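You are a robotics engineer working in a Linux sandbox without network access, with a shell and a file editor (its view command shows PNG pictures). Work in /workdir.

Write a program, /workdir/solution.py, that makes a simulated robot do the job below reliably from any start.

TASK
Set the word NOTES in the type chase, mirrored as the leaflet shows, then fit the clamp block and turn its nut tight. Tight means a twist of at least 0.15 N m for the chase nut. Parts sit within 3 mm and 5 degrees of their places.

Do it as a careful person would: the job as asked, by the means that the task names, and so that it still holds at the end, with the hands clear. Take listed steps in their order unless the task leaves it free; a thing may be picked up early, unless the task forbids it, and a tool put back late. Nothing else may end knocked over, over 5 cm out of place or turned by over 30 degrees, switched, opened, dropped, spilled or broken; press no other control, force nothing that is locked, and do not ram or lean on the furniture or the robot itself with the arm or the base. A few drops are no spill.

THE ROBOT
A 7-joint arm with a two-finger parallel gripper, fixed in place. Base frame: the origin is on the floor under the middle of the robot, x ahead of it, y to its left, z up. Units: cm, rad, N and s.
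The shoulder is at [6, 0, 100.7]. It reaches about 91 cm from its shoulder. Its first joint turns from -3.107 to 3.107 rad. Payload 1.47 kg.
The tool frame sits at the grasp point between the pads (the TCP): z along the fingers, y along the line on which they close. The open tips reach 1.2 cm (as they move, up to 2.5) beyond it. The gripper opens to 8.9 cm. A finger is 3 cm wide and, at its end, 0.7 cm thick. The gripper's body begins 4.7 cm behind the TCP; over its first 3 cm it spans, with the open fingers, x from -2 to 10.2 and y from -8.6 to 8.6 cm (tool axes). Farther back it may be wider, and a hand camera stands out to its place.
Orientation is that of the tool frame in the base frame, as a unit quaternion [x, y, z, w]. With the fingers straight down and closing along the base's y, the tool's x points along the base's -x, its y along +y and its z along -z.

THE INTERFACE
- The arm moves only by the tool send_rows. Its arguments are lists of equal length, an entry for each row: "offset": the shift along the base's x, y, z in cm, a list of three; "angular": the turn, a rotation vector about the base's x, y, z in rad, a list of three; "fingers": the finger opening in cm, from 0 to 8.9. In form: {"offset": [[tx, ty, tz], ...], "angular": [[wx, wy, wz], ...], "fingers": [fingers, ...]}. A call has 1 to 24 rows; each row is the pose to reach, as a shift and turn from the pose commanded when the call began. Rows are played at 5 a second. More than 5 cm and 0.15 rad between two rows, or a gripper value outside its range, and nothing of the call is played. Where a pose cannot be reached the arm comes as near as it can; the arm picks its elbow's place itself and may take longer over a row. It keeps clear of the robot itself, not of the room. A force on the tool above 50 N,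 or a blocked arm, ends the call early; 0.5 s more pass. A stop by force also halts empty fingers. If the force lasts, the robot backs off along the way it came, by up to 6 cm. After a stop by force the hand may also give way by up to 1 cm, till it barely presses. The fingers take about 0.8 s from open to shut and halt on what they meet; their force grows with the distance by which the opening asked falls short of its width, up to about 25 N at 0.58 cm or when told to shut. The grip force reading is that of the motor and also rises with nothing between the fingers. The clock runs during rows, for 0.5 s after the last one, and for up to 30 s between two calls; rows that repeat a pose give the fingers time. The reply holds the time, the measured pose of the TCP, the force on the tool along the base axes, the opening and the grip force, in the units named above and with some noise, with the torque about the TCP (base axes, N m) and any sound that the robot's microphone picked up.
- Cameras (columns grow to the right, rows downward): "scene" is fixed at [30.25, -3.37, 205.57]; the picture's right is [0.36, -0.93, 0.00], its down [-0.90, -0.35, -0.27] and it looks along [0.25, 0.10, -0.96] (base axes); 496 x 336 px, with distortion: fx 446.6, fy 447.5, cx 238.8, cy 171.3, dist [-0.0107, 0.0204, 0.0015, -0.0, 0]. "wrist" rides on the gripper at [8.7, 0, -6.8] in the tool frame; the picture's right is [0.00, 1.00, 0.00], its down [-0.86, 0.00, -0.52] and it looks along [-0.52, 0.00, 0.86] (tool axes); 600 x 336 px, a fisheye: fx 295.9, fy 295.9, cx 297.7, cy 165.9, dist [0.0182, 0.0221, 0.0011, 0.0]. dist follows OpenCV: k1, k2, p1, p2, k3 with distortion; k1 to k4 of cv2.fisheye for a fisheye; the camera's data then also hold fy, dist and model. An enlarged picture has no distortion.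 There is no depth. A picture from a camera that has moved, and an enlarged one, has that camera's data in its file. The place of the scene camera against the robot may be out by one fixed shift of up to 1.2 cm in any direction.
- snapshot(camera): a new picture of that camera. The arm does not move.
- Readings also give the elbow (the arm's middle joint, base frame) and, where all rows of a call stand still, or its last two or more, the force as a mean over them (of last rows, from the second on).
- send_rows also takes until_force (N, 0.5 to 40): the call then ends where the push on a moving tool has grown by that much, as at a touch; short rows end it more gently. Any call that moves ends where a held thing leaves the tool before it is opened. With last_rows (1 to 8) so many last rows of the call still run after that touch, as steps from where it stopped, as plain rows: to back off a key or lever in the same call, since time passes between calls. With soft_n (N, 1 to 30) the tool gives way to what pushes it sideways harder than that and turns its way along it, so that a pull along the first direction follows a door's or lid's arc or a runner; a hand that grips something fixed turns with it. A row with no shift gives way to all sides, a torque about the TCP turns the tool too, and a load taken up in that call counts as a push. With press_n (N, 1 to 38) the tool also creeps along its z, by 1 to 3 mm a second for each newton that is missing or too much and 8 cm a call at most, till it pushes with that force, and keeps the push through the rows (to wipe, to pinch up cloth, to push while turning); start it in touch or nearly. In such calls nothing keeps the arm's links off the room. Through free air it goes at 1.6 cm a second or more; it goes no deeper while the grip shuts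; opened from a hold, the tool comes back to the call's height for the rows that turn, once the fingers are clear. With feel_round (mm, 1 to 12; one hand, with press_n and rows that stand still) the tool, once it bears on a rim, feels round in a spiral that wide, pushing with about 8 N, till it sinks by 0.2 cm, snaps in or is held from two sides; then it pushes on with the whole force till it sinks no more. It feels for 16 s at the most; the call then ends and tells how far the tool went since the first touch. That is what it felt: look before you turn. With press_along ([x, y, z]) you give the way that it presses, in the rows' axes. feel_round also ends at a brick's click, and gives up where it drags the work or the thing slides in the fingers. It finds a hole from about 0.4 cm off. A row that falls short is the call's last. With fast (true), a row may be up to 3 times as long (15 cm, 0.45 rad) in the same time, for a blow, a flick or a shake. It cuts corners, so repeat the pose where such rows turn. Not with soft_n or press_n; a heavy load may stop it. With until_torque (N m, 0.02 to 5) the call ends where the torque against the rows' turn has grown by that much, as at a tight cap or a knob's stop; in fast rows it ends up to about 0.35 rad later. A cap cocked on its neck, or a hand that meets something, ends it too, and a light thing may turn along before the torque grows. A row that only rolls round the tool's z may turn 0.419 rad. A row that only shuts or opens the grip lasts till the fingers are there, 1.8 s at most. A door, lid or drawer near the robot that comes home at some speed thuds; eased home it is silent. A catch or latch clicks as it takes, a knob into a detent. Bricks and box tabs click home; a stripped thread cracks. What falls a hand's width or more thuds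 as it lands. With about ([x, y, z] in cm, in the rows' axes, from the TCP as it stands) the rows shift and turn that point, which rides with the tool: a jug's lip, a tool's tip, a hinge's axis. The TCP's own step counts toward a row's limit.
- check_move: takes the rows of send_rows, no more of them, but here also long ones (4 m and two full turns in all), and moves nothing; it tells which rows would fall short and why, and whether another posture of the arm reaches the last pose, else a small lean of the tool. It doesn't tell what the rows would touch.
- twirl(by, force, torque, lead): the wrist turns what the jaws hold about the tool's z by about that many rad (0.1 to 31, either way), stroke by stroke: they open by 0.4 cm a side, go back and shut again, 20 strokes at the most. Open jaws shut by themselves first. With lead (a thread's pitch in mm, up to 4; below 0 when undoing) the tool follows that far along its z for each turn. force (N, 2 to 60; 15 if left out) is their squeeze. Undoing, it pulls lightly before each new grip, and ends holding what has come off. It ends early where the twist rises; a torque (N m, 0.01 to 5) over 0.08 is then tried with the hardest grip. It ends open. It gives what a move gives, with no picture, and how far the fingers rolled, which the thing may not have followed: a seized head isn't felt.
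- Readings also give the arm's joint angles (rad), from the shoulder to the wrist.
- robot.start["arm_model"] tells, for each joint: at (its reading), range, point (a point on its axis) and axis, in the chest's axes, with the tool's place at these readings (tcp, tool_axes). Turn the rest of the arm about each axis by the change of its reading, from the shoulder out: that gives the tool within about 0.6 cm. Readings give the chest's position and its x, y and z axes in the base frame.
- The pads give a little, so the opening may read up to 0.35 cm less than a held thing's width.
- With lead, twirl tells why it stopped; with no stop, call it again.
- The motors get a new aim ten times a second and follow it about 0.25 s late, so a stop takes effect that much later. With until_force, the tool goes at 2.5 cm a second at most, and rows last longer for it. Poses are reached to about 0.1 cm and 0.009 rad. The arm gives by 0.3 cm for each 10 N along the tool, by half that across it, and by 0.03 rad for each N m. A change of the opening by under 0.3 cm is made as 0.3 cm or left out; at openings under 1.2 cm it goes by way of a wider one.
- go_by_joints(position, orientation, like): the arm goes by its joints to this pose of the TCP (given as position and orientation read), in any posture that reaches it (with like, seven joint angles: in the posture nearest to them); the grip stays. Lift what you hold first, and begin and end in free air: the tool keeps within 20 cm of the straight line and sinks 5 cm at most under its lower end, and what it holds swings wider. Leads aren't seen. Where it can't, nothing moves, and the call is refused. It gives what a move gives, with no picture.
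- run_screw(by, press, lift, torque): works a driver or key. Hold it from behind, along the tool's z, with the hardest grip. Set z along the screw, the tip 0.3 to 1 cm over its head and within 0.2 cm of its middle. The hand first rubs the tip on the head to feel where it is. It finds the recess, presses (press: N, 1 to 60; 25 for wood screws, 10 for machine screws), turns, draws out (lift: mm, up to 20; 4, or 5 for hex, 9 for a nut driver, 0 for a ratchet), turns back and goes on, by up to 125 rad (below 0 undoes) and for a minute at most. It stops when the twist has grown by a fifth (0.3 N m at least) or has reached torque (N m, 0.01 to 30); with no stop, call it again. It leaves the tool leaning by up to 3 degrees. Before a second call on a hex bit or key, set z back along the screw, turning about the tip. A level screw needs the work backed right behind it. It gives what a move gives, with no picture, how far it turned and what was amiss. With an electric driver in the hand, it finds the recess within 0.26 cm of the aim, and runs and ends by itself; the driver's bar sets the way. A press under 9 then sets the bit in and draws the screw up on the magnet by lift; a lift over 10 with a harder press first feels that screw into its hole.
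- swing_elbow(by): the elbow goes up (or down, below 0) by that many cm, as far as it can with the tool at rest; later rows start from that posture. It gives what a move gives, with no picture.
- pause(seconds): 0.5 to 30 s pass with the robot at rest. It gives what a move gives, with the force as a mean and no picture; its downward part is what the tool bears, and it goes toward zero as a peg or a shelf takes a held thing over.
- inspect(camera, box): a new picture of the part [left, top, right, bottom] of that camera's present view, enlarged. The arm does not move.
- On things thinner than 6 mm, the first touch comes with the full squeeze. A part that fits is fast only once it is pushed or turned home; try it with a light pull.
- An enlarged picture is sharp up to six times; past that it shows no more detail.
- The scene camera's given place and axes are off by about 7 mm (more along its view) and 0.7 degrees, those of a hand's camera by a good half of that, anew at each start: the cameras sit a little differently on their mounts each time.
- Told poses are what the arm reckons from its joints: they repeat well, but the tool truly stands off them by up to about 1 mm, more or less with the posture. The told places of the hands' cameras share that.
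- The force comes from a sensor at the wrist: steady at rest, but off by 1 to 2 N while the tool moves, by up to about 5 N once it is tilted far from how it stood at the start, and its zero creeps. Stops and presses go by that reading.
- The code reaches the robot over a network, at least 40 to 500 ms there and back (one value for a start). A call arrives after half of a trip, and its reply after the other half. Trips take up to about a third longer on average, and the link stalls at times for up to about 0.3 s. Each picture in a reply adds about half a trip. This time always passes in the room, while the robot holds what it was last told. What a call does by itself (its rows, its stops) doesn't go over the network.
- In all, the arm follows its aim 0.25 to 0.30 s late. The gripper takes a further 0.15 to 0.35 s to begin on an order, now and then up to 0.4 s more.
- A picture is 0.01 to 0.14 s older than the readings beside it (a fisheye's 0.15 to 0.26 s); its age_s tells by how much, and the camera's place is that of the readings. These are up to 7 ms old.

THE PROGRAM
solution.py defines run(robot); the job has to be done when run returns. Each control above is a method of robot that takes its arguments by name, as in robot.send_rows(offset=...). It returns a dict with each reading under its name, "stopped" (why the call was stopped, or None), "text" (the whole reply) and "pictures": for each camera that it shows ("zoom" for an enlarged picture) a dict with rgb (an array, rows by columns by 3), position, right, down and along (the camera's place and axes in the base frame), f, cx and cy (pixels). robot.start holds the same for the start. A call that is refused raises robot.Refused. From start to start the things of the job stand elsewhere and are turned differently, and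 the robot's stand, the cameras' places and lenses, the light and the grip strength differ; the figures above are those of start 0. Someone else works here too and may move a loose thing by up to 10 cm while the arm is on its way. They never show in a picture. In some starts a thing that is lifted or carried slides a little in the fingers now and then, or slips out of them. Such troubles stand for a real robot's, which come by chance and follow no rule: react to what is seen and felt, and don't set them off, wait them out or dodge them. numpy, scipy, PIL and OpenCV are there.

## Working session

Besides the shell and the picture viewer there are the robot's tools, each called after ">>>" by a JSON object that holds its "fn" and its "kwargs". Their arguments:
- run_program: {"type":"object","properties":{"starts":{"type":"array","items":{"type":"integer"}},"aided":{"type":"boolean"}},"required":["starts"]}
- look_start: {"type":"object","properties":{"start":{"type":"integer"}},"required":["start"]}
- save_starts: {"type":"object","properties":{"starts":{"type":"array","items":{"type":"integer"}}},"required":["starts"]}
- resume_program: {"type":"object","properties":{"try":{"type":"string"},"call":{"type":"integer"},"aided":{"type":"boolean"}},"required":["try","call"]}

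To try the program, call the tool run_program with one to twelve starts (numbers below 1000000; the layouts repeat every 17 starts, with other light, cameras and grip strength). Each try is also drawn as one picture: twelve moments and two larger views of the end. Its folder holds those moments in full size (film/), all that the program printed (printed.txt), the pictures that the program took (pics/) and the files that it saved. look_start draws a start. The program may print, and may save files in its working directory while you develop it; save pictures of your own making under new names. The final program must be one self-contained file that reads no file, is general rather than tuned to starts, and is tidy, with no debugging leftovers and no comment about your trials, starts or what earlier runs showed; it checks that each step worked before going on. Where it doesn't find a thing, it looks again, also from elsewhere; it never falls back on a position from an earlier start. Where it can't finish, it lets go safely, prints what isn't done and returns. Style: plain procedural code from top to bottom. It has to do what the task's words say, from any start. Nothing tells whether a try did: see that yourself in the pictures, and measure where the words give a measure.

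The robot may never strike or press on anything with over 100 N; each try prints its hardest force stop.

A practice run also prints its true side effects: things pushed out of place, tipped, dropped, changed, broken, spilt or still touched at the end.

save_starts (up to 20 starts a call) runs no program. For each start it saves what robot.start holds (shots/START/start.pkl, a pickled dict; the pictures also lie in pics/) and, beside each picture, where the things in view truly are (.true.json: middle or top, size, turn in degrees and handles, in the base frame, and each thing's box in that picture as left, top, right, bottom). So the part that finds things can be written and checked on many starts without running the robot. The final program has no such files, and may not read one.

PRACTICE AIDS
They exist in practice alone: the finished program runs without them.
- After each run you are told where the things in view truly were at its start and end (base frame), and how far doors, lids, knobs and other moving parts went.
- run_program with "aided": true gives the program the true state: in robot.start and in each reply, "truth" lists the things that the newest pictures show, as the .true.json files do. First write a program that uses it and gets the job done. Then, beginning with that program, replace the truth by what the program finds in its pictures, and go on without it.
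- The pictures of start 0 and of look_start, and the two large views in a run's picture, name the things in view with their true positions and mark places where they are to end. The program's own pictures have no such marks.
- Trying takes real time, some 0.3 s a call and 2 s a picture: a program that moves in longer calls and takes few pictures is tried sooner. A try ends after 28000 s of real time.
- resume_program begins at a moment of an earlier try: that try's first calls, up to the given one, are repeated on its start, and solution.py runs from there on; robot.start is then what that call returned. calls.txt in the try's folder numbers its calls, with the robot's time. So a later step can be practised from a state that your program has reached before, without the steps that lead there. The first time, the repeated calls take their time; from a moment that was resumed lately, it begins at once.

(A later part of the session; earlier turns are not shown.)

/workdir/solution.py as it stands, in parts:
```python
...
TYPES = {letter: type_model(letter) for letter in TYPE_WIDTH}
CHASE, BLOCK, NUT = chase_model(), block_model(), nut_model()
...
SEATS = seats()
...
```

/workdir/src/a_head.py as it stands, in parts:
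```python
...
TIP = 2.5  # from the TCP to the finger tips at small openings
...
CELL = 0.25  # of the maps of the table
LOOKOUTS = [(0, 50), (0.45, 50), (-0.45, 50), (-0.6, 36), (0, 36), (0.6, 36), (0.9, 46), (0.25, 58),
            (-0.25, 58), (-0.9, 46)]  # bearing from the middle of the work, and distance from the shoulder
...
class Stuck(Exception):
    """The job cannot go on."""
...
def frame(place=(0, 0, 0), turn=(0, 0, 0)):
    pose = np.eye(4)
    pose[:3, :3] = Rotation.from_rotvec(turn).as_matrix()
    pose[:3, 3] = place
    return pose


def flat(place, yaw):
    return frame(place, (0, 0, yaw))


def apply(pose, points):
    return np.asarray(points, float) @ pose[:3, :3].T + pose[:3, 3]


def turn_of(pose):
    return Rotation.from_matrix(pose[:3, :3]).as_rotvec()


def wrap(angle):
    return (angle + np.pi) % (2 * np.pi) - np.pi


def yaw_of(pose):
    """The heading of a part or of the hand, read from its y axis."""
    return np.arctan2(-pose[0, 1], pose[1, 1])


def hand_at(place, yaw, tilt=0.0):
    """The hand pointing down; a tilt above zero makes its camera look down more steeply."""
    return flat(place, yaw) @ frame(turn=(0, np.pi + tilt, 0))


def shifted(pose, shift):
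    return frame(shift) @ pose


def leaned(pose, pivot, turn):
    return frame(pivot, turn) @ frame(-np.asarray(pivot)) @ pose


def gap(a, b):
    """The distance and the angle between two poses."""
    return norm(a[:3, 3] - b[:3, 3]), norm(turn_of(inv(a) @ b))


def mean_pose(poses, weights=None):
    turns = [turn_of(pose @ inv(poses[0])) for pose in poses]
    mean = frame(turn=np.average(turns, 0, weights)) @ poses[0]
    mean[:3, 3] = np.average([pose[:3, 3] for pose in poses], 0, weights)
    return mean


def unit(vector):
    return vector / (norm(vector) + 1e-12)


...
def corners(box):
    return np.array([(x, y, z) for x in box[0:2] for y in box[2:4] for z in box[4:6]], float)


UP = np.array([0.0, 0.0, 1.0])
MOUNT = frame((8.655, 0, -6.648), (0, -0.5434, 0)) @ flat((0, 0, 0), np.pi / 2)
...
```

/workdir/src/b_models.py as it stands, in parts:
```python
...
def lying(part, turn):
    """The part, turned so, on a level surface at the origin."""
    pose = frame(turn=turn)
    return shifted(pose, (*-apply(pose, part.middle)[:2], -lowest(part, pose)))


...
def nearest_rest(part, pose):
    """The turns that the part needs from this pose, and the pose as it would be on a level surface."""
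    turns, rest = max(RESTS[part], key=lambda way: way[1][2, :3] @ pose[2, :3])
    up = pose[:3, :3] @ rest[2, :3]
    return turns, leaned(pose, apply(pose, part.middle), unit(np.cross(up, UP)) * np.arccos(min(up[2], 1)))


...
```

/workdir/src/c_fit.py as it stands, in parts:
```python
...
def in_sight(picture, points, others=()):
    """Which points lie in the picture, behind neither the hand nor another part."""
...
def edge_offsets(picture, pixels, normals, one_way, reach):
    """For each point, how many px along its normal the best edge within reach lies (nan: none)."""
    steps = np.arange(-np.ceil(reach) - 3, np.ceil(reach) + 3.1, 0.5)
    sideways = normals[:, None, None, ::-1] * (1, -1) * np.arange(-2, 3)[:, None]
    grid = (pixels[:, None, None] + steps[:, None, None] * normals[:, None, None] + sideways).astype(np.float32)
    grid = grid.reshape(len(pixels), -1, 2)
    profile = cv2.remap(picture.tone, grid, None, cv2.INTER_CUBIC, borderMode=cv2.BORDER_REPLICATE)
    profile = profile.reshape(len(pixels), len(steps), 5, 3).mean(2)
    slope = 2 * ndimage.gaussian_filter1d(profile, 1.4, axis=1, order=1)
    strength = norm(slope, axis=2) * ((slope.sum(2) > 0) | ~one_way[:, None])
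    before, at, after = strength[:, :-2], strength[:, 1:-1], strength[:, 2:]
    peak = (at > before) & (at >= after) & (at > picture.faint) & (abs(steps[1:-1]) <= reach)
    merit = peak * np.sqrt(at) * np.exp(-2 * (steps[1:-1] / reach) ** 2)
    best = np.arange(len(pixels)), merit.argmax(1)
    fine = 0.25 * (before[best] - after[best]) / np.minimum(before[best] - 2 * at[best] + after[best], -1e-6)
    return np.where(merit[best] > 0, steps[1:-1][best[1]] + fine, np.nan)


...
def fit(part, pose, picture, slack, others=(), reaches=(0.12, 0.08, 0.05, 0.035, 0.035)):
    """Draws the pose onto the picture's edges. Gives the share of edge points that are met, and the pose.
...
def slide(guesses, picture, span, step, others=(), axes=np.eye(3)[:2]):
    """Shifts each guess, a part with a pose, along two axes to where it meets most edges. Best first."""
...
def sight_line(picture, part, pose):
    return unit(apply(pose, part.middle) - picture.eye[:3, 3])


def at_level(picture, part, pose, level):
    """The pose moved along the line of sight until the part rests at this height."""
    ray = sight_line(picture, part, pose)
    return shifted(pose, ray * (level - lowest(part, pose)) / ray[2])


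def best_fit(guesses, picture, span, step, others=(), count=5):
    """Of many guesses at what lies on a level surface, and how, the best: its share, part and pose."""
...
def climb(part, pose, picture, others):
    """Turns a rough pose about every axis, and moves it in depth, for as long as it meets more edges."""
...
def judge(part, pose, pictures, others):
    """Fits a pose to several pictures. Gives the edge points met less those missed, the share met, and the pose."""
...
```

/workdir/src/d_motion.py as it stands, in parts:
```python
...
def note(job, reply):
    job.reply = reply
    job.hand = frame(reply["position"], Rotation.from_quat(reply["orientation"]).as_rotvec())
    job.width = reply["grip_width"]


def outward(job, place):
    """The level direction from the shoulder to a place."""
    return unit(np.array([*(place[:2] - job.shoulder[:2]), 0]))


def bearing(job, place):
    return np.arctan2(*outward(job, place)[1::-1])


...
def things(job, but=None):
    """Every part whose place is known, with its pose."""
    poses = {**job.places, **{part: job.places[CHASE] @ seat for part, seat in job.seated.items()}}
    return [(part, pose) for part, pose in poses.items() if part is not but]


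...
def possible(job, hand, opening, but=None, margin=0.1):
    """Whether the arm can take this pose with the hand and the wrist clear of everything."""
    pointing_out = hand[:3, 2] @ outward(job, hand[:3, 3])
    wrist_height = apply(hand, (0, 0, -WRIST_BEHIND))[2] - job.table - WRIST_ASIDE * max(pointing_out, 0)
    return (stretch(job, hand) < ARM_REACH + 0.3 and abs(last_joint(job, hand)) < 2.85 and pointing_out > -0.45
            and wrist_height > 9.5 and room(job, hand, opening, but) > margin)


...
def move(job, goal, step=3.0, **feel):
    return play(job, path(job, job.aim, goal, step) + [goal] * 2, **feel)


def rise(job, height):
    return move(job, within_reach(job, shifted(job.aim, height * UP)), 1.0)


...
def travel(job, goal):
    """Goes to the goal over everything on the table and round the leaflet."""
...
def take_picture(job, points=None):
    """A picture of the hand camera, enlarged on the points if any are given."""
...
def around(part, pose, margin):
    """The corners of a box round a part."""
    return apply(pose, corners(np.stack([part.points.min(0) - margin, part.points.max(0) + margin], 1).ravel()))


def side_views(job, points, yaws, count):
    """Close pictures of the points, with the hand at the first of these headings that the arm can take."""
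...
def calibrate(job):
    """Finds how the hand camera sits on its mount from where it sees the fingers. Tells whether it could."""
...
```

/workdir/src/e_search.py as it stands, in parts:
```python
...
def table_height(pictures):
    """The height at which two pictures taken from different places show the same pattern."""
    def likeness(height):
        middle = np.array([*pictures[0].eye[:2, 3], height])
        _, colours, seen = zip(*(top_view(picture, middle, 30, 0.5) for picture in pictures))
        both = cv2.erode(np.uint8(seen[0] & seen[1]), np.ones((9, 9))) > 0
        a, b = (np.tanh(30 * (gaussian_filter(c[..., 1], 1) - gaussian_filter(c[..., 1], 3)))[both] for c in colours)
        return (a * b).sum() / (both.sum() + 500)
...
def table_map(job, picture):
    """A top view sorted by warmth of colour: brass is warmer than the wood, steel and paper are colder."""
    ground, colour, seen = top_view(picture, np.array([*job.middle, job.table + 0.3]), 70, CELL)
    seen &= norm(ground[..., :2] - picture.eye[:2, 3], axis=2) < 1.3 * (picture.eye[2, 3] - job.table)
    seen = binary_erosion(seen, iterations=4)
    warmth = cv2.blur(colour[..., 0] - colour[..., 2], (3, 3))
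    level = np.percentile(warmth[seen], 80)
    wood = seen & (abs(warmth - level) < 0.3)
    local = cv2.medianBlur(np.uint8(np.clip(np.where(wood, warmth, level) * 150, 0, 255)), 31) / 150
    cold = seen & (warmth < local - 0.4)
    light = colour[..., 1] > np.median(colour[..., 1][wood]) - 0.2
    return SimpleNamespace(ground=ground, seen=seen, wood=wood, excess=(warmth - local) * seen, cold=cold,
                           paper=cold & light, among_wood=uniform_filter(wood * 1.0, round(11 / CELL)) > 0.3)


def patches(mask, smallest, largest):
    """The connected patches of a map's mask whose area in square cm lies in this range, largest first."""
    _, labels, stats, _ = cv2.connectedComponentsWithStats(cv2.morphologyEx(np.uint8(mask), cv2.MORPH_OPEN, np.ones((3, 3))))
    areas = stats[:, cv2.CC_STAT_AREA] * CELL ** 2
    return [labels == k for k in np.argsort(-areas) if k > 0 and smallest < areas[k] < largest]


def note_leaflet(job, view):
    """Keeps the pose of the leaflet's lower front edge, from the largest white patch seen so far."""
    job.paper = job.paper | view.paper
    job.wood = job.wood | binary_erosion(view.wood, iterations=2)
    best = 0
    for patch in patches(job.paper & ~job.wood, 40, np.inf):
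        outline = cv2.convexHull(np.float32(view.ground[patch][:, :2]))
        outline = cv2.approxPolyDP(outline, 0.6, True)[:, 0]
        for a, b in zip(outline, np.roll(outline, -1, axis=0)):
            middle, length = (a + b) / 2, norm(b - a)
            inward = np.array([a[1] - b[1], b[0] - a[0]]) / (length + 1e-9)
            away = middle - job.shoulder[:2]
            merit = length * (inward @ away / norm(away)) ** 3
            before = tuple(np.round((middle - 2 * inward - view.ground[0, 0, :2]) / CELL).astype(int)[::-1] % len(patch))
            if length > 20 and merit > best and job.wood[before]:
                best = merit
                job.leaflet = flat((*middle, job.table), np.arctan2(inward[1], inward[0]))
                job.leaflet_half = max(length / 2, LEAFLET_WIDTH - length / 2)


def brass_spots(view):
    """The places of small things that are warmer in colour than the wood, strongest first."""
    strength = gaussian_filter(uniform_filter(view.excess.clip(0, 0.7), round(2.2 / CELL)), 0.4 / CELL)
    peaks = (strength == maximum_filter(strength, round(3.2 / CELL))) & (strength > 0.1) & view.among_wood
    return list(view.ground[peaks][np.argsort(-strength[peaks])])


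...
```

```bash
cd /workdir; python3 - <<'E'
s=open('old/src_016/e_search.py').read()
a=s.index("def brass_spots")
head=s[:a]
for n in ('gaussian_filter','binary_erosion','uniform_filter'): head=head.replace(n+'(','ndimage.'+n+'(')
head=head.replace('''        a, b = (np.tanh(30 * (ndimage.gaussian_filter(c[..., 1], 1) - ndimage.gaussian_filter(c[..., 1], 3)))[both] for c in colours)''',
'''        a, b = (np.tanh(30 * (cv2.GaussianBlur(c, (0, 0), 1) - cv2.GaussianBlur(c, (0, 0), 3)))[both, 1]
                for c in colours)''')
head=head.replace('''    _, labels, stats, _ = cv2.connectedComponentsWithStats(cv2.morphologyEx(np.uint8(mask), cv2.MORPH_OPEN, np.ones((3, 3))))''',
'''    _, labels, stats, _ = cv2.connectedComponentsWithStats(np.uint8(ndimage.binary_opening(mask, np.ones((3, 3)))))''')
head=head.replace('''            away = middle - job.shoulder[:2]
            merit = length * (inward @ away / norm(away)) ** 3
            before = tuple(np.round((middle - 2 * inward - view.ground[0, 0, :2]) / CELL).astype(int)[::-1] % len(patch))
            if length > 20 and merit > best and job.wood[before]:''','''            merit = length * (inward @ outward(job, middle)[:2]) ** 3
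            column, row = np.round((middle - 2 * inward - view.ground[0, 0, :2]) / CELL).astype(int) % len(patch)
            if length > 20 and merit > best and job.wood[row, column]:''')
head=head.replace("    job.paper = job.paper | view.paper\n","    job.ground = view.ground\n    job.paper = job.paper | view.paper\n")
head=head.replace('"""Keeps the pose of the leaflet\'s lower front edge, from the largest white patch seen so far."""','"""Adds a view to the map of the table, and reads the leaflet\'s lower front edge off that map."""').replace("def note_leaflet","def add_to_map")
open('src/e_search.py','w').write("\n"+head+'''def uncovered(view, picture, known):
    """The cells of a map that none of these things covers."""
    bare = in_sight(picture, view.ground.reshape(-1, 3), known + picture.held)
    return ndimage.binary_erosion(bare.reshape(view.seen.shape), iterations=3)


def brass_spots(job, view, picture):
    """The places of small things warmer in colour than the wood and not yet recognised, strongest first."""
    known = [(part, pose) for part, pose in things(job) if part in BRASS and (part in job.sure or part in job.seated)]
    strength = ndimage.uniform_filter(view.excess.clip(0, 0.7) * uncovered(view, picture, known), round(2.2 / CELL))
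    strength = ndimage.gaussian_filter(strength, 0.4 / CELL)
    peaks = (strength == ndimage.maximum_filter(strength, round(3.2 / CELL))) & (strength > 0.1) & view.among_wood
    peaks &= norm(view.ground[..., :2] - picture.eye[:2, 3], axis=2) < 0.9 * (picture.eye[2, 3] - job.table)
    return list(view.ground[peaks][np.argsort(-strength[peaks])])


def steel_spots(view, mask, smallest, largest):
    """The places of the patches of this size that lie on the table and wholly in view."""
    rim = ~ndimage.binary_erosion(view.seen)
    return [view.ground[patch].mean(0) for patch in patches(mask, smallest, largest)
            if view.among_wood[patch].mean() > 0.5 and not rim[patch].any()]


def turned(part, pose, count):
    return [(part, leaned(pose, apply(pose, part.middle) if count == 4 else pose[:3, 3], yaw * UP))
            for yaw in np.arange(count) * 2 * np.pi / count]


def loose(job, parts):
    return [part for part in parts if part not in job.seated and part is not job.held]


def note_place(job, part, pose, share):
    """Keeps where a part has been seen, and forgets whatever was believed to stand there."""
    for other, was in list(job.places.items()):
        if other in RESTS and norm(apply(was, other.middle) - apply(pose, part.middle)) < 1:
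            del job.places[other]
            job.sure.pop(other, None)
    job.places[part], job.sure[part] = pose, share


def lose(job, part):
    """Gives up a part's place; the loose parts round it have to be recognised anew."""
    if part in job.places:
        job.hints = [apply(job.places[part], part.middle)]
    if part is not CHASE:
        job.places.pop(part, None)
    for doubted in (part, *RESTS):
        job.sure.pop(doubted, None)


def recognise(job, place, parts):
    """Enlarges the view of a place and notes which of these parts stands upright there, if any."""
    reach = max(part.radius for part in parts)
    picture = take_picture(job, place + corners((-reach - 3, reach + 3, -reach - 3, reach + 3, 0, 2)))
    pose = frame((*place[:2], job.table + (0.25 if reach < 2 else 0)))
    guesses = [guess for part in parts for guess in turned(part, pose, 1 if part is NUT else 40 if reach < 2 else 90)]
    span, step = (2.4, 0.2) if CHASE in parts else (1.6, 0.13) if BLOCK in parts else (1.1, 0.12)
    share, part, pose = best_fit(guesses, picture, span, step, picture.held)
    needed = 0.55 if part is CHASE else np.interp(norm(picture.eye[:3, 3] - place), (30, 45), (0.75, 0.6))
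    if share > max(needed, job.sure.get(part, 0)):
        note_place(job, part, pose, share)


def lookout(job, heading, radius, height=15):
    """A pose of the hand over the table, with its camera looking down from this height over the shoulder."""
    hand = hand_at((0, 0, 0), heading + np.pi, 0.66)
    camera = job.shoulder + (radius * np.cos(heading), radius * np.sin(heading), height)
    return shifted(hand, camera - (hand @ MOUNT)[:3, 3])


def next_lookout(job):
    azimuth, radius = LOOKOUTS[job.lookouts % len(LOOKOUTS)]
    job.lookouts += 1
    return lookout(job, bearing(job, job.middle) + azimuth, radius)


def lookout_over(job, place):
    for radius in np.arange(max(norm(place[:2] - job.shoulder[:2]) - 3, 34), 30, -3):
        hand = lookout(job, bearing(job, place), radius, job.table + 28 - job.shoulder[2])
        if possible(job, hand, 8.9, margin=1):
            break
    return hand


def survey(job, hand):
    """Looks over the table from this pose and notes what it recognises. Gives the other spots of brass and steel."""
    if not job.held:
        job.opening = 8.9
    travel(job, hand)
    picture = take_picture(job)
    view = table_map(job, picture)
    add_to_map(job, view)
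    for place in steel_spots(view, view.cold, 50, 260):
        if CHASE not in job.sure:
            recognise(job, place, [CHASE])
    chase = [(part, pose) for part, pose in things(job) if part is CHASE]
    steel = steel_spots(view, view.cold & uncovered(view, picture, chase), 4, 40)
    for place in steel:
        if loose(job, [BLOCK]) and BLOCK not in job.sure:
            recognise(job, place, [BLOCK])
    tried = []
    for _ in range(2):
        for place in brass_spots(job, view, picture):
            if loose(job, BRASS) and all(norm(place - other) > 0.7 for other in tried):
                recognise(job, place, loose(job, BRASS))
                tried.append(place)
    return brass_spots(job, view, picture), steel, picture


def any_way_up(job, part, place, ways, pictures):
    """The best pose that the pictures give for a part near this place, from these ways for it to lie."""
    others = [(other, pose) for other, pose in things(job, part) if other is not TRAY]
    on_chase = (abs(apply(inv(job.places[CHASE]), place)[:2]) < (11, 5)).all()
    levels = (0.4, 2.6, 4.4) if on_chase else (0.25,)
    span, step, count = (3.2, 0.2, 64) if part is BLOCK else (2.4, 0.15, 32)
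    guesses = [guess for level in levels for way in ways
               for guess in turned(part, shifted(way, (*place[:2], job.table + level)), count)]

    def free(pose):
        middle = apply(pose, part.middle)
        return all(norm(apply(was, other.middle) - middle) > 1.1 for other, was in others if other in RESTS)

    results = [(-np.inf, 0.0, guesses[0][1])]
    for picture, other_picture in zip(pictures, pictures[1:] + pictures[:1]):
        for pose in [pose for _, pose in slide(guesses, picture, span, step, picture.held) if free(pose)][:4]:
            pose = climb(part, pose, picture, others)
            ray = sight_line(picture, part, pose)
            axes = np.array([ray, 0.1 * unit(np.cross(ray, sight_line(other_picture, part, pose)))])
            pose = slide([(part, pose)], other_picture, 2.0, 0.08, others, axes)[0][1]
            results.append(judge(part, pose, pictures, others))
    pose = max(results, key=lambda result: result[0])[2]
    turns = [] if part is BLOCK else [(np.pi, 0, 0)] if part is NUT else Rotation.create_group("O").as_rotvec()
    for turn in turns:
        results.append(judge(part, pose @ leaned(np.eye(4), part.middle, turn), pictures, others))
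    return max((result for result in results if free(result[2])), key=lambda result: result[0], default=results[0])[1:]


def examine(job, part, place):
    """Looks at a place from three sides for a part that may have fallen over or lean on something."""
    reach = part.radius + 3.5
    points = np.array([*place[:2], job.table]) + corners((-reach, reach, -reach, reach, 0, 4))
    job.opening = 8.9
    pictures = side_views(job, points, bearing(job, place) + np.pi + np.array([2.1, 0, -2.1, -1.2, 1.2]), 3)
    if len(pictures) < 2:
        return
    aslant = [lying(part, np.radians(turn)) @ flat((0, 0, 0), yaw) for turn in ((45, 0, 0), (90, 45, 0), (135, 0, 0))
              for yaw in np.arange(1 if part is NUT else 4) * np.pi / 2]
    share, pose = any_way_up(job, part, place, [rest for _, rest in RESTS[part]], pictures)
    if share < 0.75:
        share, pose = max((share, pose), any_way_up(job, part, place, aslant, pictures), key=lambda result: result[0])
    if share > 0.55:
        level = nearest_rest(part, pose)[1]
        note_place(job, part, level if gap(level, pose)[1] < 0.1 else pose, share)


def search(job, part):
    """Finds a part: first round the places where it was last, then from one lookout after another."""
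    kind = 1 if part is BLOCK else 0
    for hint in job.hints:
        if part not in job.sure:
            spots = survey(job, lookout_over(job, hint))[kind]
            for place in [spot for spot in spots if norm(spot[:2] - hint[:2]) < 15][:3] + [hint]:
                if part not in job.sure and part is not CHASE:
                    examine(job, part, place)
    job.hints, spots = [], []
    for _ in LOOKOUTS:
        if part not in job.sure:
            found = survey(job, next_lookout(job))[kind]
            spots += [spot for spot in found[:2] if all(norm(spot - other) > 3 for other in spots)]
    for place in spots:
        if part not in job.sure and part is not CHASE and table_margin(job, place) > 1:
            examine(job, part, place)
    if part not in job.sure:
        raise Stuck("the " + part.name + " is nowhere to be seen")


def table_margin(job, places):
    """How far these places lie from the edge of the table, as far as it has been seen."""
    top = ndimage.binary_fill_holes(ndimage.binary_closing(job.wood, iterations=6))
    cells = np.round((np.asarray(places)[..., :2] - job.ground[0, 0, :2]) / CELL).astype(int).clip(0, len(top) - 1)
    return CELL * ndimage.distance_transform_edt(top)[cells[..., 1], cells[..., 0]]


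def measure_chase(job):
    """Fixes the chase's pose from two close views. As it stands level, they also show the camera's pitch."""
    for _ in range(4):
        search(job, CHASE)
        chase, others = job.places[CHASE], [(part, pose) for part, pose in things(job, CHASE) if part is not TRAY]
        pictures = side_views(job, around(CHASE, chase, 1.0), yaw_of(chase) + np.array([0.8, -0.8, 2.4, -2.4, 0, 3.1]), 2)
        guesses = [(CHASE, chase @ flat((0, 0, z), yaw)) for z in (-0.5, 0, 0.5) for yaw in (-0.02, 0, 0.02)]
        fits = [best_fit(guesses, picture, 0.8, 0.08, others + picture.held, 2) for picture in pictures]
        seen = [(picture, pose) for picture, (share, _, pose) in zip(pictures, fits) if share > 0.6]
        if seen:
            break
        lose(job, CHASE)
    else:
        raise Stuck("the chase cannot be made out")
    tilts, shown = [], []
    for picture, pose in seen:
        tilted = fit(CHASE, pose, picture, (0.3, 0.3, 0.3, 0.03, 0.03, 0.03), others + picture.held)[1]
        tilts.append(turn_of(inv(pose) @ tilted)[1])
        shown.append(pose[:3, 1] @ picture.hand[:3, 1])
    pitch = np.dot(tilts, shown) / (np.dot(shown, shown) + 0.05)
    job.correction = inv(MOUNT) @ leaned(MOUNT @ job.correction, (0, 0, TIP - 0.5), (0, -pitch, 0))
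    poses = []
    for picture, pose in seen:
        before, picture.eye = picture.eye, picture.told @ job.correction
        pose = picture.eye @ inv(before) @ pose
        poses.append(fit(CHASE, flat(pose[:3, 3], yaw_of(pose)), picture, (0.3, 0.3, 0.3, 0, 0, 0.02),
                         others + picture.held, (0.2, 0.12, 0.08, 0.05, 0.035, 0.035))[1])
    job.places[CHASE] = mean_pose(poses)
    job.table = job.places[CHASE][2, 3]
    if TRAY in job.places:
        job.places[TRAY][2, 3] = job.table


def find_tray(job, pictures):
    """The types stand in the tray, all turned the same way; its rim is looked for round them."""
    poses = [job.places[part] for part in TYPES.values() if part in job.places]
    up = sum(job.places[TYPES[letter]][:3, 1] for letter in "TE")
    yaw = np.median([wrap(2 * (yaw_of(pose) - np.arctan2(-up[0], up[1]))) / 2 for pose in poses])
    guess = flat((*np.mean([pose[:2, 3] for pose in poses], 0), job.table), np.arctan2(-up[0], up[1]) + yaw)
    picture = max(pictures, key=lambda picture: in_sight(picture, apply(guess, TRAY.points)).sum())
    share, _, pose = best_fit([(TRAY, guess @ flat((0, 0, 0), turn)) for turn in (-0.02, 0, 0.02)], picture, 2.5, 0.2)
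    job.places[TRAY] = at_level(picture, TRAY, pose, job.table) if share > 0.6 else guess


def look_around(job):
    """Takes the hand over the table, finds the table's height and then everything on it."""
    rise(job, job.shoulder[2] + 12 - job.aim[2, 3])
    heading = bearing(job, job.middle)
    goal = lookout(job, heading, 50)
    try:
        note(job, job.robot.go_by_joints(position=goal[:3, 3].tolist(), like=[heading, 0, 0, 1.7, 0, 1.2, 0],
                                         orientation=Rotation.from_matrix(goal[:3, :3]).as_quat().tolist()))
        job.aim = goal
    except job.robot.Refused:
        travel(job, goal)
    calibrated = calibrate(job)
    pictures = [take_picture(job)]
    move(job, lookout(job, heading, 36))
    if not calibrated:
        calibrate(job)
    job.table = table_height(pictures + [take_picture(job)]) - 0.4
    pictures = [survey(job, next_lookout(job))[2] for _ in range(3)]
    for part in (CHASE, *SEATS):
        search(job, part)
    find_tray(job, pictures)
    measure_chase(job)
''')
E
```

```text
(no output)
```

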